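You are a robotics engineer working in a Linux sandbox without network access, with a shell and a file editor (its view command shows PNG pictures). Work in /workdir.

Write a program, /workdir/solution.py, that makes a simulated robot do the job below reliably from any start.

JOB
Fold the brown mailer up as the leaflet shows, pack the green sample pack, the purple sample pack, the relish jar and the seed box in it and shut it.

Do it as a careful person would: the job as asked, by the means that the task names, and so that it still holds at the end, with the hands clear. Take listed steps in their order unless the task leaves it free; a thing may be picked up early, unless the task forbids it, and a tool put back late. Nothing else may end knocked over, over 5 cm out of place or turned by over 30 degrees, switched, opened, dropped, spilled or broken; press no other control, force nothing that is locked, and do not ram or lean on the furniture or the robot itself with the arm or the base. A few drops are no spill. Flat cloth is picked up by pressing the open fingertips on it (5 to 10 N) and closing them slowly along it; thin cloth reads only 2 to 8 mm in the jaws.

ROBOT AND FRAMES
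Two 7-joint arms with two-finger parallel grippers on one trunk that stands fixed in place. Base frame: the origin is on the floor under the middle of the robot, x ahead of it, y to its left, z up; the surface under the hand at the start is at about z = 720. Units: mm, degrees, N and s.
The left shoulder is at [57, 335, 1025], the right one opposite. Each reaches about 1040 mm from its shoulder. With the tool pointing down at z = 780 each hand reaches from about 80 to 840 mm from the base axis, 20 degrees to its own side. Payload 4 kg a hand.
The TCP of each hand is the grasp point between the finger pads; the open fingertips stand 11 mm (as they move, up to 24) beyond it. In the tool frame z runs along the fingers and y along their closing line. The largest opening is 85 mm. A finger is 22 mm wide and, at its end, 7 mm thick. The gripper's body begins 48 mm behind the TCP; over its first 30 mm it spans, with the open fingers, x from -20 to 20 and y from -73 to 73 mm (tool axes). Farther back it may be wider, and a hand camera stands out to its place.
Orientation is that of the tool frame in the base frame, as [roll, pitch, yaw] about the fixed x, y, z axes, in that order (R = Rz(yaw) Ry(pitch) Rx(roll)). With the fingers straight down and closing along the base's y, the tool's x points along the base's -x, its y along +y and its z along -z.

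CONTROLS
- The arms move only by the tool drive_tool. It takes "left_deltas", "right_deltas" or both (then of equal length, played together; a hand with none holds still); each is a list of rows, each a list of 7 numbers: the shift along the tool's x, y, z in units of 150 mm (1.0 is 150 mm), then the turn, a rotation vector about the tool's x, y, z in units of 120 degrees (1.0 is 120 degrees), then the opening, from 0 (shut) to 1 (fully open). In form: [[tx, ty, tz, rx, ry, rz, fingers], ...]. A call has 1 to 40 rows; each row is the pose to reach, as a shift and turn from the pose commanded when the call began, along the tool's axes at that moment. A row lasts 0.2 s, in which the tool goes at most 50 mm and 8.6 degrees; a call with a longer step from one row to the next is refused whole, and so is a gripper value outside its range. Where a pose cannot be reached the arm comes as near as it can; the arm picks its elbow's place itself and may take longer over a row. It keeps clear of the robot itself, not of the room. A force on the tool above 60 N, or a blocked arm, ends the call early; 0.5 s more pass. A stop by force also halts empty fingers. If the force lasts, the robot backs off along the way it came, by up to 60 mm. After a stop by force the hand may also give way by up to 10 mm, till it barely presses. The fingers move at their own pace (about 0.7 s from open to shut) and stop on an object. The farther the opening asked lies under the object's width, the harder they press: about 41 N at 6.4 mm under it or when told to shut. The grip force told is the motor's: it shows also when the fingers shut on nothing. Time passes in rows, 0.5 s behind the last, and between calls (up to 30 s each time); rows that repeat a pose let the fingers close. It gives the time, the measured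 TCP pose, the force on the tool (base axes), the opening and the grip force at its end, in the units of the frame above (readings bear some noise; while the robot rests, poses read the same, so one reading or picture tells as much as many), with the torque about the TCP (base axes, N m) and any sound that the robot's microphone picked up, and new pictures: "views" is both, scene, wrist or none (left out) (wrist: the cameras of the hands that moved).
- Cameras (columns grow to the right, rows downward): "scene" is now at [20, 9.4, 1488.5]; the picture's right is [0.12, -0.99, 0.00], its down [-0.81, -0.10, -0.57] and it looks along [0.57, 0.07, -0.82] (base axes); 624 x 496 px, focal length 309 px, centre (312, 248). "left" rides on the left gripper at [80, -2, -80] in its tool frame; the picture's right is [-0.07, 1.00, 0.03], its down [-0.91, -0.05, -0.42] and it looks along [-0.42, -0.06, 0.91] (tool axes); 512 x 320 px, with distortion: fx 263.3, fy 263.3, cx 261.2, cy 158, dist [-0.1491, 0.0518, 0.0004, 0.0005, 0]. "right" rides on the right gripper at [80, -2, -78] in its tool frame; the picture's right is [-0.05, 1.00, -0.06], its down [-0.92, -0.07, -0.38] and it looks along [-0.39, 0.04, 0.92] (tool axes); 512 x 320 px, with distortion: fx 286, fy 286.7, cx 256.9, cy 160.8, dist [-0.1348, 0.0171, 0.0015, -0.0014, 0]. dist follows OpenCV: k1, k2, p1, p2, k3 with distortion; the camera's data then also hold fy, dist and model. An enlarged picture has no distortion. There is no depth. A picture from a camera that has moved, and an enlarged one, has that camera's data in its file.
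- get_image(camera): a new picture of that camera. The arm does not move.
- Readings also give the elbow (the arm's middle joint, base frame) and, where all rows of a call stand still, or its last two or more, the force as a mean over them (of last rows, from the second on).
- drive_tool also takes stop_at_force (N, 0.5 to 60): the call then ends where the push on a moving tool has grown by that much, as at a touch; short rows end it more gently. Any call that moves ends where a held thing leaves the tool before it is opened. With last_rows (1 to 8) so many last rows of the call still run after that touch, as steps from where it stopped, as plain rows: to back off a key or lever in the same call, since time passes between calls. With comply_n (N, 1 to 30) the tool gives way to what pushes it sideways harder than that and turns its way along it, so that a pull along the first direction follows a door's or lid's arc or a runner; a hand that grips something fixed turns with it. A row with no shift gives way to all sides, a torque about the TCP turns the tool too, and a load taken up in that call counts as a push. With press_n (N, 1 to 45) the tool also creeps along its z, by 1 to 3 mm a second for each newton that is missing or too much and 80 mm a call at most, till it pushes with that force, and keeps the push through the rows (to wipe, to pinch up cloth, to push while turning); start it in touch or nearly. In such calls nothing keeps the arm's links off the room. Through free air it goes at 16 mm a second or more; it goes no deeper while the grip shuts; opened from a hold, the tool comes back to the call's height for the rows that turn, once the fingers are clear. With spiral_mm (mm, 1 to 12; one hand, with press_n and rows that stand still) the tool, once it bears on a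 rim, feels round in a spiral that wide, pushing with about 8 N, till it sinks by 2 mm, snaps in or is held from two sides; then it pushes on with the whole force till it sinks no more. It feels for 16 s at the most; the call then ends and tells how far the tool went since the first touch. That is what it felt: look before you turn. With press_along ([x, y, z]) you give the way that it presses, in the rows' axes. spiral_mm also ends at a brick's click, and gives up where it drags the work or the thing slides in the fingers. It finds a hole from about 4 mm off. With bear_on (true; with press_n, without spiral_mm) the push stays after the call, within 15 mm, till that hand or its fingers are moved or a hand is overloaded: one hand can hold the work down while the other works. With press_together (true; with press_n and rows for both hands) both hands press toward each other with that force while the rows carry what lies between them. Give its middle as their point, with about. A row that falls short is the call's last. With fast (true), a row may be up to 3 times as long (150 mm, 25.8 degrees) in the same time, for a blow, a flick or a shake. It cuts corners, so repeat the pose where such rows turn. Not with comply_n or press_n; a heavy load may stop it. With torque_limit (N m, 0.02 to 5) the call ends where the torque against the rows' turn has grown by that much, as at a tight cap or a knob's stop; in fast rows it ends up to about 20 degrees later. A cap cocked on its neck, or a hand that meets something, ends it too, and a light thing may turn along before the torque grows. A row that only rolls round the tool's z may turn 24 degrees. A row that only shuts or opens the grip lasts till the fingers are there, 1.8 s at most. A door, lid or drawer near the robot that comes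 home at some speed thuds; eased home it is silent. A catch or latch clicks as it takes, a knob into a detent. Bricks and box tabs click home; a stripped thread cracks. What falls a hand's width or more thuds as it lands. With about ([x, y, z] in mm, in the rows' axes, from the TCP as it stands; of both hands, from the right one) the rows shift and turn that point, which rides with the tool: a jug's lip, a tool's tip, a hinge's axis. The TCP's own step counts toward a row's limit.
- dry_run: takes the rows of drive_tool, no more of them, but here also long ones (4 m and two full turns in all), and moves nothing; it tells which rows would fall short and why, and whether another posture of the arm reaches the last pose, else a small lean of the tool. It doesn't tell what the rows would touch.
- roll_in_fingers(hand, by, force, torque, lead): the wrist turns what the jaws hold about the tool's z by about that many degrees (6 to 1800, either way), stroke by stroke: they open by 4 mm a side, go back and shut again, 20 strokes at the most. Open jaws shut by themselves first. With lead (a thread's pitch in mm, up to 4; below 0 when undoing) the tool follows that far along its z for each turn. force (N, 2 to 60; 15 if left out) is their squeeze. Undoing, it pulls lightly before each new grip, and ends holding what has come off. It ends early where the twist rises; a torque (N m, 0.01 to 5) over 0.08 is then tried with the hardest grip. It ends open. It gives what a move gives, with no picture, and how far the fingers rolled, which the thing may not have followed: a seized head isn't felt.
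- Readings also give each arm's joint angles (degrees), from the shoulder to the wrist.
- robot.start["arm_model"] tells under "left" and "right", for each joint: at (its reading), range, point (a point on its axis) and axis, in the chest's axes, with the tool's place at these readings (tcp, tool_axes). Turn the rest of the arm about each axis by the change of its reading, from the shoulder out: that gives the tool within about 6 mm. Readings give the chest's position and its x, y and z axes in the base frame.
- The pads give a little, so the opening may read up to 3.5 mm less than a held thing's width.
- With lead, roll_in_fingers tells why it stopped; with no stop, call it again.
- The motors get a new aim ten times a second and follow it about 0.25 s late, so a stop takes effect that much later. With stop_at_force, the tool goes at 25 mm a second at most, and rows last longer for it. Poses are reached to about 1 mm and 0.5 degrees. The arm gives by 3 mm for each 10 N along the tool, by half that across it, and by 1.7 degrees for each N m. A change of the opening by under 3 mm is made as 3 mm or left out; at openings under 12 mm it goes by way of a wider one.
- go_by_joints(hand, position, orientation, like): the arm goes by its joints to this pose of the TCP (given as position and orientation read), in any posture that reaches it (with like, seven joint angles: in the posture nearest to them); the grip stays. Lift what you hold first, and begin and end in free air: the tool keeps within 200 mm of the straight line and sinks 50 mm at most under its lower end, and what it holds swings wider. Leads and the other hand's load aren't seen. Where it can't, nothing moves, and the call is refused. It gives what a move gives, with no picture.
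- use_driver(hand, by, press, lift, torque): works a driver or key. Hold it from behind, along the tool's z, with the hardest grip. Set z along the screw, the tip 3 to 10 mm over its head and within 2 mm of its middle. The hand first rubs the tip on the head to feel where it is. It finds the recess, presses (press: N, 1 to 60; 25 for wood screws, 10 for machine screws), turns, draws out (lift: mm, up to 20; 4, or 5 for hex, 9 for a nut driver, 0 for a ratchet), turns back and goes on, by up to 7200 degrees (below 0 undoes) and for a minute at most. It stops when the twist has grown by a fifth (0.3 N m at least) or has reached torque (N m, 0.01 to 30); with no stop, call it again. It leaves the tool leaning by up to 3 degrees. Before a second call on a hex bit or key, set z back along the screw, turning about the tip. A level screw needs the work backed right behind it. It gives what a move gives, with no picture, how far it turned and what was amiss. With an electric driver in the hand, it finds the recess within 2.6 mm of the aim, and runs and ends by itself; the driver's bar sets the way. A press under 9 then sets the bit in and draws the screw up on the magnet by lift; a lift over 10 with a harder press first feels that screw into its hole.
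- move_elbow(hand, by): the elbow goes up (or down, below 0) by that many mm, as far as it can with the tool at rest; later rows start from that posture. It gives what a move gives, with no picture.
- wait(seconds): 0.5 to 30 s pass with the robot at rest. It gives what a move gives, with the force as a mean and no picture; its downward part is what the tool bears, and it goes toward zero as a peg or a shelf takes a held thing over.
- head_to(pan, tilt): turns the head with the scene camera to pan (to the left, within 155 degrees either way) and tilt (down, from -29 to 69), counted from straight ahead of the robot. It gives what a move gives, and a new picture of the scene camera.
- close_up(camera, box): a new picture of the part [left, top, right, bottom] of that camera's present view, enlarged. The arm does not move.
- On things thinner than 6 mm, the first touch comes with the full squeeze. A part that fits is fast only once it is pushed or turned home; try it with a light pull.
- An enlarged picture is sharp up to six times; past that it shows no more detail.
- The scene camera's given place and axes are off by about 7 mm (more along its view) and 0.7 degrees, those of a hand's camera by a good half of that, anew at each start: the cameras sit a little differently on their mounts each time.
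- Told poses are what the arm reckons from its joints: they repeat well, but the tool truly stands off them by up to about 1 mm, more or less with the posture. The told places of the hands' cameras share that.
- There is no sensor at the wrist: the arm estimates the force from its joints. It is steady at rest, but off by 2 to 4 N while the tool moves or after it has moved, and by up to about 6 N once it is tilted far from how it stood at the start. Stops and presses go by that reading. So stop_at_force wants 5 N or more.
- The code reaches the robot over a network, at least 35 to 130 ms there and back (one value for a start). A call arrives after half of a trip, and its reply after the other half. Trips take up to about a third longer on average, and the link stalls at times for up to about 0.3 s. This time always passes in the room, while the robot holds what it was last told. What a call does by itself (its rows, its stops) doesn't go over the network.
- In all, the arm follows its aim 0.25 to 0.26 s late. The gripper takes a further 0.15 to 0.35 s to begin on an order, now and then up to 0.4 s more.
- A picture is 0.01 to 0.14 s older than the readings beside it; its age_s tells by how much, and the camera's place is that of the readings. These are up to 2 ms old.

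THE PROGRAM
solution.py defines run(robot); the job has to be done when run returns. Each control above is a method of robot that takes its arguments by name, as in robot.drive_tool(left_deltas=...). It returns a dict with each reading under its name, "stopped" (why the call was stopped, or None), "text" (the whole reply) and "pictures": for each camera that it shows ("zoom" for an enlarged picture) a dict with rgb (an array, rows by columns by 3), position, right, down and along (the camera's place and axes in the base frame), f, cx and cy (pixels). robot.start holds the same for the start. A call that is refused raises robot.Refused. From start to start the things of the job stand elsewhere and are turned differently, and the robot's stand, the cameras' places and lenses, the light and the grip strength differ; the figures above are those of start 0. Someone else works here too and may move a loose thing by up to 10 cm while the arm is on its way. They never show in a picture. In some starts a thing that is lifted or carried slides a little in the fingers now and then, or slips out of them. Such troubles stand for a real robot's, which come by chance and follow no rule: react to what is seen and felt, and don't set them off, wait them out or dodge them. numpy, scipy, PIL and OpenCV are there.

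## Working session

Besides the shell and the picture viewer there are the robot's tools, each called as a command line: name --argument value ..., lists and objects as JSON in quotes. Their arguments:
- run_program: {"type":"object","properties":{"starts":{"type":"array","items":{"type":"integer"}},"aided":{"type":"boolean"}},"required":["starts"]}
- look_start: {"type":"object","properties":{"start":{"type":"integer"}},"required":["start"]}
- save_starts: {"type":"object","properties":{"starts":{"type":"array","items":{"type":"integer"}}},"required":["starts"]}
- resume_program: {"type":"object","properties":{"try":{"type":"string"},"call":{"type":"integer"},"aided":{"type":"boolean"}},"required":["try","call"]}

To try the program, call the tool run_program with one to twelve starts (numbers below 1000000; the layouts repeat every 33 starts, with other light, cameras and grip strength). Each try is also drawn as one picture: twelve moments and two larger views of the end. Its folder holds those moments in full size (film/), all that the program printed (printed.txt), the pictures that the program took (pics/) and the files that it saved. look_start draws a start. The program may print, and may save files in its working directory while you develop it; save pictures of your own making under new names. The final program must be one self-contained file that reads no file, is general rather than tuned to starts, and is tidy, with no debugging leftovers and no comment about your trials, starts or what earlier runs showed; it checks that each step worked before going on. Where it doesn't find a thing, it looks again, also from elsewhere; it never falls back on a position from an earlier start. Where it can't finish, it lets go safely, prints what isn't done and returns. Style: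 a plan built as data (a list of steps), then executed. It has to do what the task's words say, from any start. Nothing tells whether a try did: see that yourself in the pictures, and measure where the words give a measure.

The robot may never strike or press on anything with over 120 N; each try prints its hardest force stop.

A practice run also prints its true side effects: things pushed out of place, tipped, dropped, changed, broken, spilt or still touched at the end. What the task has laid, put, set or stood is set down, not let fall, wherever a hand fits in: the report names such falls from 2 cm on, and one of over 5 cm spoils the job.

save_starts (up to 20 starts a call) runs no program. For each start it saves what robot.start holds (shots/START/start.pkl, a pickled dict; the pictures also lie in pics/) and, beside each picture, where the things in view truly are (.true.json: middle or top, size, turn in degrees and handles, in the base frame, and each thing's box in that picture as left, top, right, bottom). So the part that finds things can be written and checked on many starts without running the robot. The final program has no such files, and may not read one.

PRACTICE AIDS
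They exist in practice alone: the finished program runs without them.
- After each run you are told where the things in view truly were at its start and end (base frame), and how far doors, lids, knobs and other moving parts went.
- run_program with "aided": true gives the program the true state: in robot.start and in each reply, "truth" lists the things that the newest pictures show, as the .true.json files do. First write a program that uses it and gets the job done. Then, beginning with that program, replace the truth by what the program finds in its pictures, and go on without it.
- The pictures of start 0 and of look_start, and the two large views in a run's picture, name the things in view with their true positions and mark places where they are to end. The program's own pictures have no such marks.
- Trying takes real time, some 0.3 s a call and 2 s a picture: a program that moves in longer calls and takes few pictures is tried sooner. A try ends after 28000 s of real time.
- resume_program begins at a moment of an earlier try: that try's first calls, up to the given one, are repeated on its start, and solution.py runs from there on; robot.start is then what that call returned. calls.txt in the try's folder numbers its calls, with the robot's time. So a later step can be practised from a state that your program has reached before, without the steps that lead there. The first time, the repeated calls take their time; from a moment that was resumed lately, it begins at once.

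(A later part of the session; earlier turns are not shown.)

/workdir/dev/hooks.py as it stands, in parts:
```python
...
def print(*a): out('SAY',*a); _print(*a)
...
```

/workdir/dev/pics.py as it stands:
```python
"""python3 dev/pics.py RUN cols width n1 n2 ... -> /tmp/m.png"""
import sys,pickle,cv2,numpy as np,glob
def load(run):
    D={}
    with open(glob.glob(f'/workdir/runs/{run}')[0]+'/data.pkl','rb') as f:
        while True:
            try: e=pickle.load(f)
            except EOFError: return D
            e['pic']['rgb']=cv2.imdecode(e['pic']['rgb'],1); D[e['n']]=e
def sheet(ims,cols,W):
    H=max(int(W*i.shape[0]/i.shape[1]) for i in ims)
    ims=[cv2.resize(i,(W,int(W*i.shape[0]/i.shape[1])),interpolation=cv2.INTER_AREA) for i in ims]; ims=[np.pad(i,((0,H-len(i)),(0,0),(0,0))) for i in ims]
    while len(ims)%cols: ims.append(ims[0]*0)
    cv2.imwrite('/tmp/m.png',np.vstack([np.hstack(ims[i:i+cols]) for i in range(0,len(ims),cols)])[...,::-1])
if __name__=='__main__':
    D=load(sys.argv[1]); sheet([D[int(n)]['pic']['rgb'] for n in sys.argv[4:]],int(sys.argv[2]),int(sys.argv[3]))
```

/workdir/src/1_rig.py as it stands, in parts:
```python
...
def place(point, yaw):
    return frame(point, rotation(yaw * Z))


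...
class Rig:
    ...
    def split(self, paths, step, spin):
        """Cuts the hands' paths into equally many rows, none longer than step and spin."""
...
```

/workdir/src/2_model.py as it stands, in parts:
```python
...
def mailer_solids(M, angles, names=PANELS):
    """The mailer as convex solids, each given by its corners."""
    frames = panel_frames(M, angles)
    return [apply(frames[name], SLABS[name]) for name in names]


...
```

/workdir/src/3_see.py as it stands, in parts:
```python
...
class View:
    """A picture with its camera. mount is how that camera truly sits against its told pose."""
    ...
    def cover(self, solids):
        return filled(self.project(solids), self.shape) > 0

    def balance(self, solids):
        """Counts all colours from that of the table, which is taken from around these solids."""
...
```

```bash
cd /workdir && cat src/1_rig.py src/2_model.py
```

```text
"""Folds a mailer up from its flat blank, packs four goods in it and shuts it.

Card springs back, so each fold is taken well past its angle and held there while the other hand keeps the mailer
in place. After every step both hands leave the view, and a model of the mailer or of the goods is fitted to a new
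picture to check the step. The plan is the list of steps at the end of this file. Units: mm, degrees, N and s.
"""
import contextlib
import itertools
import math
import re
from collections import namedtuple

import cv2
import numpy as np
from scipy.spatial import cKDTree
from scipy.spatial.transform import Rotation

# ---------------------------------------------------------------------------------------------------- geometry

X, Y, Z = np.eye(3)


def cos(degrees):
    return math.cos(math.radians(degrees))


def sin(degrees):
    return math.sin(math.radians(degrees))


def tan(degrees):
    return math.tan(math.radians(degrees))


def wrap(degrees, period=360):
    return (degrees + period / 2) % period - period / 2


def bearing(v):
    return math.degrees(math.atan2(v[1], v[0]))


def unit(v):
    return np.asarray(v, float) / np.linalg.norm(v)


def rotation(vector):
    return cv2.Rodrigues(np.radians(np.asarray(vector, float)))[0]


def frame(origin, axes=np.eye(3)):
    T = np.eye(4)
    T[:3, :3], T[:3, 3] = axes, origin
    return T


def place(point, yaw):
    return frame(point, rotation(yaw * Z))


def yaw_of(T):
    return bearing(T[:3, 0])


def apply(T, points):
    return np.asarray(points, float) @ T[:3, :3].T + T[:3, 3]


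def within(T, points):
    """The points as seen from the frame T."""
    return apply(np.linalg.inv(T), points)


def turn_between(A, B):
    return Rotation.from_matrix(A[:3, :3].T @ B[:3, :3]).as_rotvec(degrees=True)


def blend(A, B, share):
    return frame(A[:3, 3] + share * (B - A)[:3, 3], A[:3, :3] @ rotation(share * turn_between(A, B)))


# ---------------------------------------------------------------------------------------------------- the arms

HANDS = ("left", "right")
SIDE = {"left": -1, "right": 1}
OTHER = {"left": "right", "right": "left"}
SHOULDER = {hand: np.array([57.0, -335 * side, 1025]) for hand, side in SIDE.items()}
FULL_OPENING, WRIST_BEHIND_TCP = 85.0, 310.0
FINGER_HALF_WIDTH, FINGER_THICKNESS = 11.0, 6.5
HANGING = np.diag([1.0, -1.0, -1.0])


def tip_reach(opening):
    """How far the fingertips stand beyond the TCP at this opening."""
    return math.sqrt(57.0 ** 2 - (opening / 2 - 6.2) ** 2) - 33.0


def tool_pose(tip, along, camera_side, opening):
    """The pose with the fingertips at tip, the fingers pointing along and the hand's camera toward camera_side."""
    x = unit(camera_side - along * np.dot(camera_side, along))
    return frame(tip - along * tip_reach(opening), np.column_stack([x, np.cross(along, x), along]))


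def swing_to(along):
    """The rotation vector that tips a hanging tool into this direction."""
    axis = np.array([along[1], -along[0], 0.0])
    size = np.linalg.norm(axis)
    return axis / max(size, 1e-9) * math.degrees(math.atan2(size, -along[2]))


def middle_heading(hand, point):
    """Where the hand's camera faces when the wrist's roll is in the middle of its range."""
    return bearing(point - SHOULDER[hand]) + 25 * SIDE[hand]


def posture(hand, T):
    """A pose as position, swing and heading; the heading is counted within the range of that hand's wrist."""
    swing, middle = swing_to(T[:3, 2]), middle_heading(hand, T[:3, 3])
    return np.r_[T[:3, 3], swing[:2], middle + wrap(bearing(rotation(-swing) @ T[:3, 0]) - middle)]


def from_posture(p):
    return frame(p[:3], rotation([p[3], p[4], 0]) @ rotation(p[5] * Z) @ HANGING)


def leaning(tip, heading, lean, opening, tilt=0):
    """The pose whose camera faces heading; the hand leans toward its camera, and tilts along its closing line."""
    axes = rotation(heading * Z) @ rotation(tilt * X) @ rotation(lean * Y) @ HANGING
    return frame(tip - axes[:, 2] * tip_reach(opening), axes)


HOME = {hand: from_posture([400, -330 * side, 1090, 0, 0, 110 * side]) for hand, side in SIDE.items()}
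HOME_JOINTS = [-45, 30, -70, 100, 30, 85, 65]


def ease(hand, T):
    """The margin, in about mm, by which the arm holds this pose while the other hand is at home."""
    wrist, outward = apply(T, -WRIST_BEHIND_TCP * Z), unit((T[:3, 3] - SHOULDER[hand]) * [1, 1, 0])
    stretch = np.linalg.norm(wrist - SHOULDER[hand])
    roll = posture(hand, T)[5] - middle_heading(hand, T[:3, 3])
    return min(712 - stretch, stretch - 280, 3 * (145 - abs(roll)), 400 * (T[:3, 2] @ outward + sin(20)),
               np.linalg.norm((wrist - HOME[OTHER[hand]][:3, 3])[:2]) - 190)


class Trouble(Exception):
    """Something did not go as planned."""


class Rig:
    """The robot, driven through absolute tool poses."""

    def __init__(self, robot):
        self.robot, self.reading, self.clicks = robot, robot.start, 0
        self.aim = {hand: self.pose(hand) for hand in HANDS}
        self.jaws = {hand: self.opening(hand) for hand in HANDS}

    def pose(self, hand):
        axes = Rotation.from_euler("xyz", self.reading[hand + "_orientation"], degrees=True).as_matrix()
        return frame(self.reading[hand + "_position"], axes)

    def opening(self, hand):
        return self.reading[hand + "_opening"]

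    def squeeze(self, hand):
        return self.reading[hand + "_finger_force"]

    def tip(self, hand):
        return apply(self.pose(hand), Z * tip_reach(self.opening(hand)))

    def call(self, control, **arguments):
        try:
            reply = getattr(self.robot, control)(**arguments)
        except self.robot.Refused as refusal:
            raise Trouble(f"{control} was refused: {refusal}")
        self.reading = {**self.reading, **reply}
        self.clicks += sum(line.count("click") for line in reply["text"].splitlines() if line.startswith("heard"))
        return reply

    def wait(self, seconds):
        self.call("wait", seconds=seconds)

    def row(self, hand, pose, opening):
        return [*map(float, within(self.aim[hand], pose[:3, 3]) / 150),
                *map(float, turn_between(self.aim[hand], pose) / 120), float(np.clip(opening / FULL_OPENING, 0, 1))]

    def split(self, paths, step, spin):
        """Cuts the hands' paths into equally many rows, none longer than step and spin."""
        rows = {hand: [(self.aim[hand], self.jaws[hand])] for hand in paths}
        for i in range(max(map(len, paths.values()))):
            legs = {}
            for hand, path in paths.items():
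                station = path[min(i, len(path) - 1)]
                legs[hand] = rows[hand][-1] + (station if isinstance(station, tuple) else (station, rows[hand][-1][1]))
            length = max(max(np.linalg.norm((B - A)[:3, 3]) / step, np.linalg.norm(turn_between(A, B)) / spin)
                         for A, _, B, _ in legs.values())
            shares = np.linspace(0, 1, max(1, math.ceil(length - 1e-6)) + 1)[1:]
            for hand, (A, a, B, b) in legs.items():
                rows[hand] += [(blend(A, B, s), a + (b - a) * s) for s in shares]
        return {hand: r[1:] for hand, r in rows.items()}

    def drive(self, paths, step=40.0, spin=8.0, touch=None, carrying=False):
        """Leads each hand through its stations, in step with the other. Tells whether a touch ended the move.

        A station is a pose, or a pose with the opening to have there. step and spin are per row.
        """
        rows, options = self.split(paths, step, spin), {"stop_at_force": touch} if touch else {}
        first, total = 0, len(next(iter(rows.values())))
        while first < total:
            part = {hand: r[first:first + 40] for hand, r in rows.items()}
            reply = self.call("drive_tool", **{hand + "_deltas": [self.row(hand, *station) for station in p]
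                                               for hand, p in part.items()}, **options)
            stopped = reply["stopped"] or ("a pose was out of reach" if "out of reach" in reply["text"] else None)
            for hand, p in part.items():
                self.aim[hand], self.jaws[hand] = p[-1]
            if not stopped:
                first += 40
                continue
            self.aim.update({hand: self.pose(hand) for hand in (HANDS if "measured" in stopped else part)})
            if touch and "as much as was asked" in stopped:
                return True
            if carrying or "left the tool" not in stopped:
                raise Trouble(stopped)
            # Card that slides off an empty finger is told like a lost load, so the move goes on from that row.
            row = re.search(r"row (\d+)", stopped)
            first = min(first + (int(row.group(1)) - 1 if row else 39), total - 1)
        return False

    def travel(self, goals, opening=None, step=44.0, carrying=False):
        """Moves through free air along lists of poses; each wrist rolls the way round that its joint allows."""
        if opening is not None:
            self.jaws.update(dict.fromkeys(goals, opening))
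        paths = {hand: [posture(hand, self.aim[hand])] for hand in goals}
        for i in range(max(map(len, goals.values()))):
            legs = {hand: (paths[hand][-1], posture(hand, g[min(i, len(g) - 1)])) for hand, g in goals.items()}
            length = max(max(np.linalg.norm((b - a)[:3]) / step, np.linalg.norm((b - a)[3:]) / 8.2)
                         for a, b in legs.values())
            for hand, (a, b) in legs.items():
                paths[hand] += list(np.linspace(a, b, max(1, math.ceil(length)) + 1)[1:])
        self.drive({hand: [from_posture(p) for p in path[1:]] for hand, path in paths.items()}, 49, 8.5,
                   carrying=carrying)

    def set_jaws(self, hand, opening):
        self.drive({hand: [(self.aim[hand], opening)]})

    def reset_arm(self, hand):
        """Brings an arm that is high over the table home by its joints, with its elbow up."""
        orientation = Rotation.from_matrix(HOME[hand][:3, :3]).as_euler("xyz", degrees=True)
        for detour in (70 * Z, 120 * X, 100 * SIDE[hand] * Y, None):
            try:
                self.call("go_by_joints", hand=hand, position=HOME[hand][:3, 3].tolist(),
                          orientation=orientation.tolist(), like=HOME_JOINTS)
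                break
            except Trouble:
                self.travel({hand: [HOME[hand] if detour is None else frame(detour) @ HOME[hand]]})
        self.aim[hand] = HOME[hand]

    def go_home(self):
        away = [hand for hand in HANDS if self.aim[hand] is not HOME[hand]]
        if away:
            self.travel({hand: [HOME[hand]] for hand in away})
        for hand in away:
            self.reset_arm(hand)


# ---------------------------------------------------------------------------------------------------- the things

CARD = 3.0
Panel = namedtuple("Panel", "parent hinge outward outline cut")


def both_sides(half):
    return half + [(-x, y) for x, y in reversed(half)]


def make_panels():
    """The flat blank in the mailer's frame: the origin is under the middle of the base, and y runs toward the lid.

    A panel extends outward from its hinge on its parent. cut is the edge that faces up when the panel stands.
    """
    ear = [(96.5, 59.5), (143, 59.5), (146.5, 63), (146.5, 96), (123, 110), (96.5, 111.5)]
    wing = [(87.5, 117), (100, 121), (112, 130.5), (124, 144.5), (135, 162), (135, 199), (87.5, 216.5)]
    tuck = [(82.5, 224.2), (82.5, 255.5), (80, 265.5), (72.5, 273), (62.5, 275.5)]
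    panels = {
        "base": Panel(None, (0, 0), (0, 1), both_sides([(98, -56.5), (98, 56.5)]), []),
        "front wall": Panel("base", (0, -56.5), (0, -1), both_sides([(96.5, -114), (96.5, -56.5)]),
                            both_sides([(96.5, -114)])),
        "back wall": Panel("base", (0, 56.5), (0, 1), both_sides([(96.5, 56.5), (96.5, 114.5)]), []),
        "lid": Panel("back wall", (0, 114.5), (0, 1), both_sides([(87.5, 114.5), (87.5, 224.2)]), []),
        "tuck flap": Panel("lid", (0, 224.2), (0, 1), both_sides(tuck), both_sides(tuck[-1:])),
    }
    for hand, side in SIDE.items():
        for name, parent, hinge, outline, cut_corners in (
                ("front ear", "front wall", 95, [(x, -y) for x, y in ear], 3),
                ("back ear", "back wall", 95, ear, 3),
                ("lid wing", "lid", 87, wing, 2),
                ("outer wall", "base", 98.2, [(98.2, -58), (156.3, -58), (156.3, 58), (98.2, 58)], 0),
                ("wall top", hand + " outer wall", 156.3, [(156.3, -54), (163.1, -54), (163.1, 54), (156.3, 54)], 0),
                ("inner wall", hand + " wall top", 163.1, [(163.1, -54), (217.5, -51), (217.5, 51), (163.1, 54)], 0)):
            outline = [(side * x, y) for x, y in outline]
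            panels[f"{hand} {name}"] = Panel(parent, (side * hinge, 0), (side, 0), outline, outline[::-1][:cut_corners])
    return panels


PANELS = make_panels()
FLAT = dict.fromkeys(PANELS, 0.0)
SLABS = {name: np.array([(x, y, z) for x, y in panel.outline for z in (0, CARD)]) for name, panel in PANELS.items()}
MIDDLE = np.array([0, 45.0, 0])


def panel_frames(M, angles):
    """For each panel, the motion from its place in the flat blank to where these angles put it in a mailer at M."""
    frames = {"base": M}
    for name, panel in PANELS.items():
        if panel.parent:
            pivot = np.array([*panel.hinge, CARD / 2])
            axes = rotation(np.array([panel.outward[1], -panel.outward[0], 0]) * angles[name])
            frames[name] = frames[panel.parent] @ frame(pivot - axes @ pivot, axes)
    return frames


def mailer_solids(M, angles, names=PANELS):
    """The mailer as convex solids, each given by its corners."""
    frames = panel_frames(M, angles)
    return [apply(frames[name], SLABS[name]) for name in names]


def block(width, length, height):
    return np.array([(x * width / 2, y * length / 2, z) for x in (-1, 1) for y in (-1, 1) for z in (0, height)])


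def rings(levels, y=0.0):
    return np.array([(radius * cos(a), y + radius * sin(a), z) for radius, z in levels for a in range(0, 360, 15)])


def purple(view):
    """Dark, but neither brown like shaded card nor green."""
    return np.minimum(np.minimum((view.dark - 0.55) / 0.25, 0.7) - 9 * view.yellow, (0.15 - view.green) / 0.1)


# A kind's shape is what shows its colour, in units of its width and height, with x across the width. length is
# in widths, or None for a round thing. The sizes are rough ones that the pictures refine.
Kind = namedtuple("Kind", "shape width length height colour")
PACK = [block(1, 2, 0.55), block(1, 0.36, 1)] + [
    rings([(0.44 * cos(a), 0.52 + 0.46 * sin(a)) for a in range(0, 90, 20)], y) for y in (-0.47, 0.47)]
GOODS = {
    "green sample pack": Kind(PACK, 36, 2, 33.5, lambda v: (v.green - 0.2) / 0.12),
    "purple sample pack": Kind(PACK, 36, 2, 33.5, purple),
    "relish jar": Kind([rings([(0.5, 0.76), (0.5, 1)])], 47.5, None, 34, lambda v: (v.gold - 0.42) / 0.15),
    "seed box": Kind([block(1, 1.55, 1)], 40, 1.55, 18, lambda v: (v.yellow - 0.55) / 0.2),
}


class Thing(namedtuple("Thing", "name point yaw width height match")):
    """One of the goods as it was seen: point is the middle of its foot, match how well the picture showed it."""

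    @property
    def length(self):
        return self.width * (GOODS[self.name].length or 1)

    def solids(self):
        T = place(self.point, self.yaw)
        return [apply(T, solid * [self.width, self.width, self.height]) for solid in GOODS[self.name].shape]

    def body(self):
        corners = np.vstack(self.solids())
        return np.vstack([corners, corners * [1, 1, 0] + self.point[2] * Z])

    def bulk(self):
        return apply(place(self.point, self.yaw), block(self.width, self.length, self.height))
```

```bash
cd /workdir && cat src/6_goods.py; cat dev/ev4.py; cat dev/hooks.py; cat b.sh s.sh; cat dev/sum.py
```

```text
# ---------------------------------------------------------------------------------------------------- the goods

# How each of the goods is held for packing: the fingertips' height over its foot, how far they sit off its middle,
# the hand's lean, and its turns against the thing. Then where it goes in the box, and from which side it comes in.
Packing = namedtuple("Packing", "height ahead lean turns slot entry")
PACKING = {
    "green sample pack": Packing(22, 0, 18, (90, 270), lambda t: (t.width / 2 - 75, 52 - t.length / 2), (6, -8)),
    "purple sample pack": Packing(22, 0, 18, (90, 270), lambda t: (75 - t.width / 2, 52 - t.length / 2), (-6, -8)),
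    "relish jar": Packing(22, 0, 18, range(0, 360, 30), lambda t: (0, 52 - t.width / 2), (0, -7)),
    "seed box": Packing(9, 10, 0, (0, 180), lambda t: (0, t.width / 2 - 47), (0, 0)),
}
WALL_GRIP_OVER_GOODS = 30
CARRY_HEIGHT, OVER_WALL, LOOK_BACK = 44, 68, 75
OUT_OF_THE_WAY = 82


class Grasp(namedtuple("Grasp", "hand turn lean tilt packs")):
    """A way to hold a thing; packs tells whether it can go into the box so."""

    def span(self, thing):
        return thing.width if self.turn % 180 else thing.length

    def pose(self, thing, back=0):
        packing, heading = PACKING[thing.name], thing.yaw + self.turn
        tip = apply(place(thing.point, heading), (packing.ahead * self.packs, 0, packing.height))
        return leaning(tip, heading, self.lean, self.span(thing), self.tilt) @ frame(-back * Z)


def obstacles(job, name):
    """Points on all that a hand should keep off while it handles that thing. Unknown things count as tall."""
    points = [job.map.clutter[::2] + height * Z for height in range(0, 300, 30)]
    for solid in job.mailer() + [thing.bulk() for thing in job.things.values() if thing.name != name]:
        points += [np.linspace(a, b, 9) for a, b in itertools.combinations(solid, 2)]
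    return cKDTree(np.vstack(points))


def strain(grasp, thing, around):
    """How far a grasp is beyond the arm's easy range or comes too near the obstacles; 0 for a sound one."""
    finger = grasp.span(thing) / 2 + 12
    balls = np.array([(0, finger, 0, 15), (0, -finger, 0, 15), (0, 55, -60, 28), (0, -55, -60, 28),
                      (80, 0, -98, 28), (0, 0, -120, 58), (0, 0, -210, 58), (0, 0, -300, 62)])
    total = 0.0
    for T in (grasp.pose(thing), grasp.pose(thing, LOOK_BACK)):
        total += 20 * max(0, -ease(grasp.hand, T))
        total += np.maximum(0, balls[:, 3] - around.query(apply(T, balls[:, :3]), distance_upper_bound=70)[0]).sum()
    return total


def packing_grasps(name):
    return [Grasp(hand, turn, PACKING[name].lean, 0, True) for hand in HANDS for turn in PACKING[name].turns]


def packing_grasp(job, thing, around):
    """The easiest sound grasp with which the thing can go straight into the box, if there is one."""
    own_side = within(job.work_spot, thing.point)[0]
    sound = [grasp for grasp in packing_grasps(thing.name)
             if own_side * SIDE[grasp.hand] > -60 and strain(grasp, thing, around) == 0]
    return max(sound, key=lambda grasp: ease(grasp.hand, grasp.pose(thing)), default=None)


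def blank_distance(job):
    """For each cell of the map, how far it is from where the blank will be moved and folded."""
    frames = [job.M] if job.locked else steering(job, wrap(yaw_of(job.work_spot) - yaw_of(job.M))) + [job.near_spot]
    return job.map.distance_from([np.vstack(mailer_solids(M, FLAT)) for M in frames])


def parking(job, thing, around):
    """A grasp, and the thing as that grasp can set it down: out of the blank's way and ready to be packed."""
    others = job.map.distance_from([other.bulk() for other in job.things.values() if other.name != thing.name])
    free = (job.map.room > 55) & (blank_distance(job) > OUT_OF_THE_WAY + 10) & (others > 65)
    spots = job.map.grid[::3, ::3][free[::3, ::3]]
    spots = sorted(spots, key=lambda p: math.dist(p, thing.point) + 1.5 * math.dist(p, job.work_spot[:3, 3]))
    turns = range(0, 360, 90 if GOODS[thing.name].length else 30)
    tilts = (0, -18, 18) if thing.length > 1.8 * thing.width else (0,)

    def cost(grasp):
        return (strain(grasp, thing, around) + abs(grasp.lean) / 10 + abs(grasp.tilt) + 40 * (grasp.span(thing) > 67)
                - min(60, ease(grasp.hand, grasp.pose(thing))) / 20)

    grasps = [Grasp(*way, False) for way in itertools.product(HANDS, turns, (15, 0, -15, -28, -40, -50), tilts)]
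    for grasp in sorted(grasps, key=cost)[:40]:
        for spot, heading in itertools.product(spots, (90, 120, 60, 150, 30, 0, -30, -60, -90)):
            parked = thing._replace(point=spot, yaw=SIDE[grasp.hand] * heading - grasp.turn)
            if (ease(grasp.hand, grasp.pose(parked)) > 0 and strain(grasp, parked, around) == 0
                    and packing_grasp(job, parked, around)):
                return grasp, parked
    raise Trouble(f"there is no free place for the {thing.name}")


def pick(job, thing, grasp):
    """Looks at the thing from close by, and closes the fingers on it no harder than it takes to hold it."""
    rig, hand, boxed = job.rig, grasp.hand, job.in_box(thing.point)
    rig.travel({hand: [grasp.pose(thing, back) for back in ((170, LOOK_BACK) if boxed else (LOOK_BACK,))]}, FULL_OPENING)
    seen = job.look_for(thing.name, job.view(hand).balance(job.mailer() + thing.solids()), thing.point, (30, 30))
    if not seen or abs(wrap(seen.yaw - thing.yaw, 180)) > 25:
        raise Trouble(f"the {thing.name} is no longer where it was")
    thing = job.things[thing.name] = seen._replace(yaw=thing.yaw + wrap(seen.yaw - thing.yaw, 180))
    span = grasp.span(thing)
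    rig.drive({hand: [(grasp.pose(thing, 40), span + (7 if boxed else 18))]})
    if rig.drive({hand: [grasp.pose(thing)]}, step=5, touch=9):
        raise Trouble(f"a finger met something on its way to the {thing.name}")
    for under in np.arange(-0.6, 5 + span / 5, 3.1):
        rig.set_jaws(hand, span - under)
        if rig.squeeze(hand) > 4.5:
            job.load = grasp, thing
            return thing
    raise Trouble(f"the fingers found no {thing.name}")


def raised(thing, height):
    return thing._replace(point=thing.point + height * Z)


def way_out(job, grasp, thing, entry=(0, 0)):
    """The thing's stations from where it stands to the lane beside the box; with the blank flat, only upward."""
    if not job.locked:
        return [raised(thing, 10), raised(thing, CARRY_HEIGHT)]
    side, (x, y, z) = SIDE[grasp.hand], within(job.M, thing.point)
    lane = max(290, side * x)

    def station(point, heading=None):
        yaw = thing.yaw if heading is None else side * heading - grasp.turn
        return thing._replace(point=apply(job.M, point), yaw=yaw)

    if not job.in_box(thing.point):
        return [raised(thing, 10), raised(thing, CARRY_HEIGHT), station((side * lane, y, CARRY_HEIGHT))]
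    inside = np.add((x, y), entry)
    return [station((x, y, z + 4)), station((*inside, z + 6)),
            station((*(inside - (0, (OVER_WALL - z) * tan(grasp.lean))), OVER_WALL)),
            station((side * 170, -60, OVER_WALL), 150), station((side * 290, -40, CARRY_HEIGHT), 130)]


def set_down(job, goal, entry=(0, 0)):
    """Carries the held thing to where goal shows it, lowers it till it stands, and lets go."""
    (grasp, thing), rig = job.load, job.rig
    hand, boxed = grasp.hand, job.in_box(goal.point)
    if boxed and job.in_box(thing.point):
        way, guarded = [raised(thing, 8), raised(goal, 8)], 2
    else:
        way, guarded = way_out(job, grasp, thing) + way_out(job, grasp, goal, entry)[::-1], 3 if boxed else 1
    way = [grasp.pose(station) for station in way + [raised(goal, -0.5)]]
    rig.travel({hand: way[:-guarded]}, step=25, carrying=True)
    if rig.squeeze(hand) < 1.5:
        raise Trouble(f"the {thing.name} slipped out of the fingers")
    job.load, job.things[thing.name] = (grasp, goal), goal
    rig.drive({hand: way[-guarded:]}, step=4, touch=8, carrying=True)
    short = (rig.pose(hand) - grasp.pose(goal))[2, 3]
    if boxed and short > 14:
        job.load = grasp, raised(goal, short)
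        set_down(job, thing)
        raise Trouble(f"the {thing.name} met something on its way into the box")
    rig.set_jaws(hand, rig.opening(hand) + (6 if boxed else 16))
    job.load = None
    rig.drive({hand: [rig.aim[hand] @ frame(-back * Z) for back in (10, 25, 50, 150 if boxed else LOOK_BACK)]})


def shift_aside(job, thing):
    grasp, parked = parking(job, thing, obstacles(job, thing.name))
    held = pick(job, thing, grasp)
    set_down(job, held._replace(point=parked.point, yaw=parked.yaw))


def in_the_way(job, name):
    """How far the thing lies inside the room that the blank needs."""
    return max(0.0, OUT_OF_THE_WAY - job.map.value(blank_distance(job), job.things[name].point))


def park(job, name):
    """Sets the thing aside if it is in the blank's way or cannot be packed from where it lies."""
    if in_the_way(job, name) or not packing_grasp(job, job.things[name], obstacles(job, name)):
        shift_aside(job, job.find(name))


def in_slot(job, thing, turn):
    """The thing as it stands in its place in the box, where the hand's camera faces the front."""
    return thing._replace(point=apply(job.M, (*PACKING[thing.name].slot(thing), CARD)), yaw=yaw_of(job.M) - 90 - turn)


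def pack(job, name):
    thing = job.find(name)
    around = obstacles(job, name)
    if not job.in_box(thing.point) and not packing_grasp(job, thing, around):
        shift_aside(job, thing)
        job.rig.go_home()
        thing = job.find(name)
    grasp = packing_grasp(job, thing, around) or min(packing_grasps(name), key=lambda g: strain(g, thing, around))
    set_down(job, in_slot(job, pick(job, thing, grasp), grasp.turn), PACKING[name].entry)
    job.stowed.add(name)


"""re-runs Job.locate on the logged pictures: python3 dev/ev4.py RUNGLOB [tol]  (uses src directly)"""
import sys,glob,types,re,pickle,os
sys.path.insert(0,'/workdir/dev')
import numpy as np
from pics import load
from multiprocessing import Pool
S=types.ModuleType('S'); exec(''.join(open(f).read() for f in sorted(glob.glob('/workdir/src/*.py'))),S.__dict__)
AB={'left':'L','right':'R','back':'b','front':'f','wall':'W','ear':'E','outer':'o','inner':'i','top':'t','lid':'lid','wing':'Wg','tuck':'tuck','flap':'','base':'B'}
ab=lambda n:''.join(AB[w] for w in n.split()); FULL={ab(n):n for n in S.PANELS}
def cases(run):
    D=load(run); out=[]; last=None
    for l in open(f'/workdir/runs/{run}/log.txt'):
        m=re.search(r'locate:\d+ pic(\d+)',l)
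        if m: last=int(m[1])
        if l.startswith(' LOC') and D[last]['tr']:
            e=D[last]; out.append((run,e,[FULL[a] for a in re.findall(r' (\w+)=',l)],D[last-1] if D[last-1]['by']=='lid_shut' else None))
    return out
def mk(e):
    j=S.Job.__new__(S.Job); j.M,j.angles,j.locked=e['M'],dict(e['angles']),e['locked']
    j.view=lambda *a:S.View(e['pic'],'scene',e['mounts']['scene'])
    def seek(): raise S.Trouble('lost')
    j.seek_mailer=seek; j.angles.update({'back wall':90.} if j.locked else {}); return j
def one(c):
    run,e,panels,side=c; j=mk(e); S.cv2.setNumThreads(1)
    try: j.locate(panels,[S.View(side['pic'],'right',side['mounts']['right'])] if side and e['tr']['lid']>60 else [])
    except S.Trouble: return run,e['n'],None,[]
    m=e['tr']['M']; err=np.r_[j.M[:2,3]-m['centre'][:2],S.wrap(S.yaw_of(j.M)-m['yaw'])]
    return run,e['n'],err,[(ab(n),j.angles[n],e['tr'].get(ab(n),0)) for n in panels]
if __name__=='__main__':
    tol=float(sys.argv[2]) if len(sys.argv)>2 else 6
    C=[c for d in sorted(glob.glob('/workdir/runs/'+sys.argv[1])) for c in cases(d.split('/')[-1])]
    R=Pool(os.cpu_count()).map(one,C,1); E={}
    for run,n,err,A in R:
        for k,a,t in A: E.setdefault(k.lstrip('LR'),[]).append(a-t)
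        if err is None or abs(err).max()>3 or any(abs(a-t)>tol for _,a,t in A): print(run,n,err if err is None else err.round(1),*[f'{k}={a:.0f}({t:.0f})' for k,a,t in A if abs(a-t)>tol])
    print(len(R),*[f'{k}:{np.sqrt(np.mean(np.square(v))):.1f}' for k,v in E.items()])


# ---- development hooks
import pickle, sys, time as _time, traceback
np.set_printoptions(precision=1, suppress=True, linewidth=200)
def out(*a):
    with open('log.txt', 'a') as f: _print(*a, file=f)
AB={'left':'L','right':'R','back':'b','front':'f','wall':'W','ear':'E','outer':'o','inner':'i','top':'t','lid':'lid','wing':'Wg','tuck':'tuck','flap':'','base':'B'}
def ab(n): return ''.join(AB[w] for w in n.split())
_seen={}; _J=[]; _truth={}; _n=[0,0]
def changes(truth):
    s=[]
    for t in truth or []:
        if t['name']=='brown mailer': k,v='M',f"{t['centre'][0]:.0f},{t['centre'][1]:.0f},{t['centre'][2]:.0f}y{t['yaw']:.0f}t{t['tilt']}"; _truth['M']=t
        elif 'moves' in t and t['name'].startswith('brown'): k,v=ab(t['name'][13:]),f"{t['now']+0.01:.0f}".replace('-0','0'); _truth[k]=t['now']
        else: continue
        if _seen.get(k,'0')!=v: s.append(f'{k}={v}')
        _seen[k]=v
    for t in truth or []:
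        if t['name'] in ('sample pack','relish jar','seed box'):
            v=f"{t['name'][:3]}{[int(c) for c in t['centre']]}y{t['yaw']:.0f}t{t['tilt']}".replace(' ','')
            if v not in _seen: s.append(v); _seen[v]=1
    return ' '.join(s)
_call=Rig.call
def call(self,control,**k):
    try: r=_call(self,control,**k); _n[1]+=1
    except Trouble as t: out('REFUSED',k.get('hand'),t); raise
    try: _log(self,control,k,r)
    except Exception: out('HOOK',traceback.format_exc()[-200:])
    return r
def _log(self,control,k,r):
    f=sys._getframe(2)
    while f.f_code.co_name in ('drive','travel','wait','set_jaws','view','view_around','reset_arm','<listcomp>','<dictcomp>'): f=f.f_back
    s=f"  #{_n[1]} [{self.reading['time']:.0f}] {f.f_code.co_name}:{f.f_lineno} "; job=_J[0]
    for h in HANDS:
        if h+'_deltas' in k and f.f_code.co_name!='go_home':
            s+=f"{h[0]}{within(job.M,self.tip(h))} F{np.round(self.reading[h+'_ft_force']@job.M[:3,:3]).astype(int)} o{self.opening(h)}/{self.squeeze(h):.0f} "
    s=re.sub(r'(?<=\S) +',' ',s).replace('[ ','[')
    if control=='close_up':
        _n[0]+=1; p=dict(r['pictures']['zoom']); p['rgb']=cv2.imencode('.png',p['rgb'])[1]
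        with open('data.pkl','ab') as fh: pickle.dump(dict(n=_n[0],call=_n[1],cam=k['camera'],pic=p,by=f.f_code.co_name,step=_seen.get('step'),truth=r.get('truth'),tr=dict(_truth),M=job.M,angles=dict(job.angles),mounts=job.mounts,locked=set(job.locked),things={n:tuple(t) for n,t in job.things.items()}),fh)
        s+=f"pic{_n[0]} "
    ex=[l[:160] for l in r['text'].split('\n') if l.startswith('heard') or 'out of reach' in l]+([r['stopped'][:90]] if r['stopped'] else [])
    c=changes(r.get('truth'))
    if f.f_code.co_name=='go_home' and control=='drive_tool': s+=' '.join(f"{h[0]}J{[int(a) for a in r[h+'_joint angles']]}".replace(' ','') for h in HANDS if h+'_deltas' in k)+' '
    if control!='go_by_joints' or c or ex: out(s+c,*ex)
Rig.call=call
_locate=Job.locate
def locate(self,panels=(),more_views=()):
    _locate(self,panels,more_views); m=_truth.get('M')
    e=np.r_[self.M[:2,3]-m['centre'][:2],wrap(yaw_of(self.M)-m['yaw'])] if m else np.r_[self.M[:2,3],yaw_of(self.M)]
    out(' LOC',e,f"edge{_seen['edge']:.2f}",*[f"{ab(n)}={self.angles[n]:.0f}"+(f"({_truth[ab(n)]:.0f})" if ab(n) in _truth else '') for n in panels])
Job.locate=locate
_fm=fit_mailer
def fit_mailer(*a):
    r=_fm(*a); _seen['edge']=r[2]; return r
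_ft=find_thing
def find_thing(view,name,*a):
    t=_ft(view,name,*a); T=[x for x in _J[0].rig.reading.get('truth') or [] if name.endswith(x['name'])]
    s=f" SEE {name[:4]} {view.camera[0]} {t.point[:2]} y{t.yaw:.0f} w{t.width:.1f} m{t.match:.2f}"
    if T:
        x=min(T,key=lambda x:math.dist(x['centre'][:2],t.point[:2])); s+=f" err{t.point[:2]-x['centre'][:2]} y{wrap(t.yaw-x['yaw'],180)*bool(GOODS[name].length):.0f} w{t.width-x['size'][0]:.1f}"
    if sys._getframe(1).f_code.co_name!='find_goods' or s not in _seen: out(s)
    _seen[s]=1
    return t
_pick=pick
def pick(job,thing,grasp):
    out(' PICK',thing.name[:4],*grasp); return _pick(job,thing,grasp)
_print=print
def print(*a): out('SAY',*a); _print(*a)
_carry=carry_out
def carry_out(job,step):
    if not _J: _J.append(job)
    _seen['step']=step.what
    out(f"STEP {PLAN.index(step)} #{_n[1]} [{job.rig.reading['time']:.0f}] {step.what}")
    with open('states.pkl','ab') as fh: pickle.dump((PLAN.index(step),_n[1],dict(M=job.M,angles=job.angles,mounts=job.mounts,locked=job.locked,work_spot=job.work_spot,near_spot=job.near_spot),{n:tuple(t) for n,t in job.things.items()},job.map and dict(room=job.map.room.clip(0,120).astype('u1'),clutter=job.map.clutter.astype('i2')),step.what),fh)
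    try: return _carry(job,step)
    except Exception: out('CRASH',traceback.format_exc()); raise
#!/bin/bash
# ./b.sh [extra files]: development build;  ./b.sh final: the program alone
cd /workdir
if [ "$1" = final ]; then cat src/[1-7]_*.py > solution.py; else cat src/[1-7]_*.py dev/hooks.py "$@" > solution.py; fi
python3 -m py_compile solution.py
#!/bin/bash
# ./s.sh RUN STEP [grep] [from,to] [width]: compact log of one step
awk "/^STEP $2 /,/^STEP $(($2+1)) /" /workdir/runs/$1/log.txt | grep -E "${3:-.}" | sed -E 's/ +/ /g; s/ \[[0-9]+\]//; s/stopped in.*left the.*/LOST/; s/([a-z]{4})[a-z_]*:([0-9]+)/\1\2/; s/ o0.0\/[0-9]+//g; s/\.[0-9]?([] ])/\1/g; s/ (sam|rel|see)\[[^ ]*/&/g' | sed -n "${4:-1,60}p" | cut -c1-${5:-140}
"""short account of the newest run (or RUNGLOB): only steps that were repeated, troubled or misjudged"""
import sys,glob,re
g=sys.argv[1] if len(sys.argv)>1 else sorted(glob.glob('/workdir/runs/*'))[-1].split('/')[-1][:3]+'_*'
for d in sorted(glob.glob('/workdir/runs/'+g)):
    T=open(d+'/log.txt').read(); print('==',d.split('/')[-1])
    for b in T.split('STEP ')[1:]:
        L=b.split('\n'); locs=[l for l in L if l.startswith(' LOC')]; odd=[l for l in L if re.match('SAY|HOOK|CRASH|REFUSED|\\w*Error',l)]
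        bad=[l for l in locs if any(abs(int(a)-int(c))>6 for a,c in re.findall(r'=(-?\d+)\((-?\d+)\)',l)) or float(re.search(r'edge([\d.]+)',l)[1])<.75]
        if odd or bad or len(locs)>1+2*('turn the' in L[0]) or b.count(' PICK')>1:
            print(' ',L[0]); last=None
            for l in L:
                if (l in locs or l in odd or l.startswith(' PICK')) and l!=last: print('    ',re.sub(' +',' ',l)[:150]); last=l
```

```bash
cd /workdir && cat > dev/ev5.py <<'EOF'
"""agreement against lid angle on the pictures of the shutting step"""
import sys,glob,types
sys.path.insert(0,'/workdir/dev')
import numpy as np
from pics import load
S=types.ModuleType('S'); exec(''.join(open(f).read() for f in sorted(glob.glob('/workdir/src/*.py'))),S.__dict__)
for d in sorted(sum((glob.glob('/workdir/runs/'+g) for g in sys.argv[1:]),[])):
    run=d.split('/')[-1]; D=load(run); E=[e for e in D.values() if e['step'] and e['step'].startswith('tuck the')]
    for e in E[:3]:
        m=e['tr']['M']; M=S.place((*m['centre'][:2],e['M'][2,3]),m['yaw'])
        a={**e['angles'],'tuck flap':90.,'left lid wing':90.,'right lid wing':90.,'lid':90.,'back wall':90.}
        v=S.View(e['pic'],e['cam'],e['mounts'][e['cam']]).balance(S.mailer_solids(M,a))
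        A=[0,20,40,60,70,75,80,83,86,88,90,93]; s=np.array([v.card[v.cover(S.mailer_solids(M,{**a,'lid':x}))].sum() for x in A])
        if e['cam']!='scene' or e is E[0]: print(run,e['n'],e['cam'][0],f"{e['tr']['lid']:.0f}",(s-s.max()).astype(int).tolist())
EOF
python3 dev/ev5.py '040_*' '041_*'; ls runs | tail -30 | tr '\n' ' '
```

```text
040_start20 72 r 91 [-6846, -8554, -4527, -3156, -1955, -1196, -449, -238, -46, 0, 0, 0]
040_start3 73 r 2 [0, -4718, -10661, -10144, -9052, -8405, -7701, -7529, -7391, -7369, -7381, -7419]
040_start3 75 r 2 [0, -4380, -10751, -10291, -9235, -8558, -7818, -7623, -7471, -7438, -7446, -7495]
041_start134 60 s 91 [-16770, -8724, -188, -48, -8, 0, 0, 0, 0, 0, 0, 0]
041_start134 61 r 91 [-6371, -3330, -2860, -2159, -1415, -941, -421, -167, -33, 0, 0, 0]
041_start17 56 s 91 [-17021, -8810, -50, -36, -12, 0, 0, 0, 0, 0, 0, 0]
041_start17 57 r 91 [-11042, -6169, -3826, -2981, -1969, -1323, -620, -246, -57, 0, 0, 0]
041_start23 67 s 91 [-16438, -8449, -125, -43, -19, -5, 0, 0, 0, 0, 0, 0]
041_start23 68 r 91 [-8255, -5690, -4501, -3062, -1787, -1009, -414, -212, -44, 0, 0, 0]
041_start26 66 s 42 [-16549, -8553, -73, -39, -17, -6, 0, 0, 0, 0, 0, 0]
041_start26 67 r 42 [-15172, -7979, 0, -2101, -3025, -3185, -3199, -3434, -3636, -3693, -3693, -3693]
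041_start3 52 s 91 [-17001, -8930, -175, -30, -13, 0, 0, 0, 0, 0, 0, 0]
041_start3 53 r 91 [-8434, -6284, -4130, -2834, -1796, -1155, -440, -228, -56, -6, -3, 0]
041_start68 49 s 91 [-16740, -8397, -118, -31, -11, 0, 0, 0, 0, 0, 0, 0]
041_start68 50 r 91 [-7499, -5261, -4932, -3277, -1930, -1179, -509, -277, -64, 0, 0, 0]
034_start35 034_start68 035_start18 035_start20 035_start27 035_start3 035_start7 035_start9 036_start2 036_start20 036_start9 037_start2 037_start20 037_start9 038_start2 039_start20 039_start68 039_start9 040_start20 040_start3 040_start68 041_start134 041_start17 041_start23 041_start26 041_start27 041_start3 041_start68 041_start9 042_start2 
```

```bash
cd /workdir && ./s.sh 041_start26 24 . 1,60 170; echo; ./s.sh 040_start3 24 . 1,24 170
```

```text
STEP 24 #435 tuck the flap in and shut the lid
 #436 fron877 l[-41 -61 30] F[-2 0 0] o26.1/0 
 #437 fron878 l[-41 -56 29] F[-1 0 -1] o2.6/40 sam[539,44,733]y-90t0
 #438 fron881 l[-41 -56 29] F[-5 -4 15] o2.6/40 
 #439 fold1152 r[24 38 217] F[0 0 1] sam[539,-81,733]y90t0
 #440 fold1153 r[25 9 161] F[-1 -1 2] tuck=106 lid=1
 #441 fold1154 r[24 30 226] F[1 0 -1] tuck=76 bW=90
 #442 shut1177 r[9 65 219] F[0 0 1] o39.9/0 
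 #443 shut1178 r[10 48 165] F[0 -1 2] o43.2/1 tuck=84
 #444 fron883 l[-41 -56 29] F[-1 0 -1] o2.6/40 tuck=85
 #445 fron884 l[-41 -57 29] F[-1 -1 -1] o26.1/0 M=523,-18,716y-90t0 see[507,-18,737]y-180t142
 #446 fron885 l[-42 -107 130] F[0 0 -1] o26.1/0 
 #447 shut1179 l[4 68 29] F[2 0 -2] M=522,-18,716y-90t0 rel[552,-18,734]y81t0 see[507,-18,737]y-180t144
 #448 shut1180 r[10 -28 75] F[0 -1 3] o45.2/2 tuck=112 bW=91 lid=65 sam[538,-81,733]y90t0
 #449 shut1181 r[9 -33 74] F[4 11 37] o59.1/18 M=519,-18,716y-90t0 tuck=104 lid=68 RlidWg=100 LlidWg=100 sam[536,43,732]y-90t0 sam[535,-80,732]y89t0 rel[548,-18,734]y81t0
 #450 shut1182 M=518,-18,716y-90t0 lid=69 RlidWg=105 LlidWg=105 sam[535,40,732]y-89t0 sam[534,-77,732]y89t0 rel[548,-17,734]y81t0
 #451 shut1184 l[-179 112 109] F[2 -2 -2] tuck=103 lid=70 RlidWg=106 LlidWg=106 sam[535,39,732]y-89t0 sam[534,-76,732]y88t0
 #452 shut1185 r[10 -44 87 ] F[2 -1 1] o62.0/0 M=517,-18,716y-90t0 tuck=80 lid=60 RlidWg=99 LlidWg=100 sam[534,38,733]y-89t0 sam[533,-75,733]y88t0 rel[547,-18,734]y81t0 s
 #453 shut1186 r[10 -44 157] F[0 0 0] o62.0/0 tuck=76 lid=42
 #454 go_home260 lJ[-62,18,-82,93,18,84,88] rJ[-62,22,-87,92,22,86,83] 
 #457 loca699 pic66 
 LOC [ 0 -0 -0] edge0.93 lid=92(42) tuck=118(76)
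 #458 lid_shut1424 r[149 40 119] F[-1 0 -1] 
 #459 lid_shut1425 pic67 
 #460 go_home260 rJ[-63,22,-88,92,22,86,83] 
 #462 loca699 pic68 
 LOC [ 0 -0 -0] edge0.93 lid=43(42) tuck=75(76)
 #463 shut1177 r[10 -50 173] F[1 -1 1] o39.9/0 
 #464 shut1178 r[9 -26 120] F[0 -2 1] o45.9/1 tuck=90
 #465 shut1179 l[4 68 30] F[1 0 -2] tuck=91 lid=43
 #466 shut1180 r[9 -29 76 ] F[1 -2 4] o43.6/2 M=518,-19,716y-90t0 tuck=110 lid=67 sam[534,-76,733]y88t0 see[503,-19,737]y-180t144
 #467 shut1181 r[10 -48 50] F[1 1 6] o53.1/2 M=516,-19,716y-90t0 fW=89 tuck=88 lid=91 sam[533,39,733]y-89t0 sam[532,-76,733]y88t0 rel[546,-18,734]y81t0 see[501,-19,737]y-
 #468 shut1182 
 #469 shut1184 l[-179 112 110 ] F[1 1 -1] 
 #470 shut1185 r[10 -45 86] F[0 0 0] o62.4/0 
 #471 shut1186 r[9 -45 156] F[0 1 0] o62.4/0 
 #472 go_home260 lJ[-61,16,-78,92,16,84,91] rJ[-63,24,-90,92,24,87,81] 
 #475 loca699 pic69 
 LOC [ 0 0 -0] edge0.92 lid=94(91) tuck=117(88)
 #476 lid_shut1424 r[149 39 120] F[0 0 0] 
 #477 lid_shut1425 pic70 
 #478 go_home260 rJ[-63,22,-87,92,22,86,84] 
 #480 loca699 pic71 
 LOC [ 0 0 -0] edge0.93 lid=95(91) tuck=117(88)
 #481 shut1177 r[9 -75 56] F[0 0 1] o39.9/0 
 #482 shut1178 r[9 -17 35] F[0 -2 3] o78.9/2 M=524,-18,716y-90t0 sam[540,39,733]y-88t0 sam[540,-76,733]y88t0 rel[554,-17,734]y81t0 see[509,-19,737]y-180t144
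 #483 shut1179 l[2 73 30] F[-4 5 2] M=523,-19,716y-91t0 sam[539,38,733]y-89t0 sam[538,-77,733]y88t0 see[507,-19,737]y-180t144
 #484 shut1180 r[10 -32 73] F[0 -5 0] o44.9/2 M=513,-21,737y-91t21 tuck=89 LlidWg=99 sam[534,37,747]y-89t21 sam[533,-78,747]y88t21 rel[547,-20,743]y81t21 see[506,-20,761]
 #485 shut1181 r[9 -49 50] F[1 -1 3] o53.5/1 M=507,-22,716y-90t0 tuck=88 sam[524,36,733]y-89t0 sam[523,-79,733]y88t0 rel[537,-21,734]y81t0 see[492,-21,737]y180t144
 #486 shut1182 
 #487 shut1184 l[-179 112 110] F[2 -2 -2] 
 #488 shut1185 r[10 -45 87] F[0 -1 -1] o62.4/0 
 #489 shut1186 r[10 -45 156] F[1 0 0] o62.4/0 
 #490 go_home260 lJ[-61,16,-79,92,16,84,91] rJ[-61,31,-97,93,30,91,73] 
 #493 loca699 pic72 
 LOC [ 0 0 -0] edge0.94 lid=80(91) tuck=115(88)
 #494 lid_shut1424 r[149 39 119] F[0 0 0] 
 #495 lid_shut1425 pic73 
 #496 go_home260 rJ[-63,22,-88,93,22,86,84] 
 #498 loca699 pic74 

STEP 24 #478 tuck the flap in and shut the lid
 #479 fron876 l[-42 -60 29] F[-1 2 -2] o25.9/0 
 #480 fron877 l[-42 -56 29] F[-2 1 -2] o2.9/19 M=514,-71,719y-92t0 sam[535,-14,736]y89t0 sam[528,-128,736]y-93t0 rel[545,-72,739]y60t0 see[489,-72,729]y178t0
 #481 fron880 l[-42 -56 29] F[-5 -2 14] o2.9/19 sam[535,-15,736]y89t0 sam[528,-129,736]y-93t0 rel[544,-72,739]y60t0
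 #482 fold1127 r[24 42 219] F[3 2 1] 
 #483 fold1128 r[24 8 162] F[1 0 6] tuck=102 lid=3
 #484 fold1129 r[24 30 225] F[1 2 2] tuck=52 lid=1
 #485 shut1152 r[9 54 219 ] F[1 4 2] o40.0/0 
 #486 shut1153 r[9 38 162] F[0 1 5] o43.2/1 tuck=85 lid=3
 #487 fron882 l[-42 -56 29] F[-1 1 -2] o2.9/19 
 #488 fron883 l[-42 -56 29] F[-1 0 -2] o25.6/0 M=516,-71,719y-94t0 lid=4 LlidWg=97 sam[539,-15,736]y87t0 sam[529,-129,736]y-95t0 rel[547,-73,739]y59t0 see[491,-71,729]y17
 #489 fron884 l[-41 -106 129] F[0 1 -1] o25.9/0 bW=90
 #490 shut1154 l[-173 112 107 ] F[2 2 -2] tuck=84 stopped in row 16 (left hand): the arm was blocked (upper arm on something outside); the c
SAY Trying to tuck the flap in and shut the lid: stopped in row 16 (left hand): the arm was blocked (upper arm on something outside); the commanded pose is now the measur
 #491 let_go:1447 l[-189 124 127] F[2 3 0] tuck=83 lid=3 left hand out of reach, approached as far as the arm can: row 3 (row 3: joint 4, 6 at its end (1 is at the should
 #492 let_go:1446 r[9 39 164] F[0 0 3] o49.7/0 tuck=79 lid=5
 #493 let_go:1447 r[8 63 228] F[2 0 3] o49.3/0 tuck=52 lid=2
 #494 let_go:1448 r[9 63 241] F[0 -1 1] o49.3/0 
 #495 go_home260 lJ[-62,20,-84,92,20,85,86] rJ[-63,19,-83,93,19,84,87] 
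 #498 lid_shut1397 r[149 40 120] F[3 2 1] 
 #499 lid_shut1398 pic73 
 #500 go_home260 rJ[-62,22,-88,92,22,86,83] 
 #502 loca698 pic74 
 LOC [1 0 0] edge0.93 lid=9(2) tuck=47(52)
```

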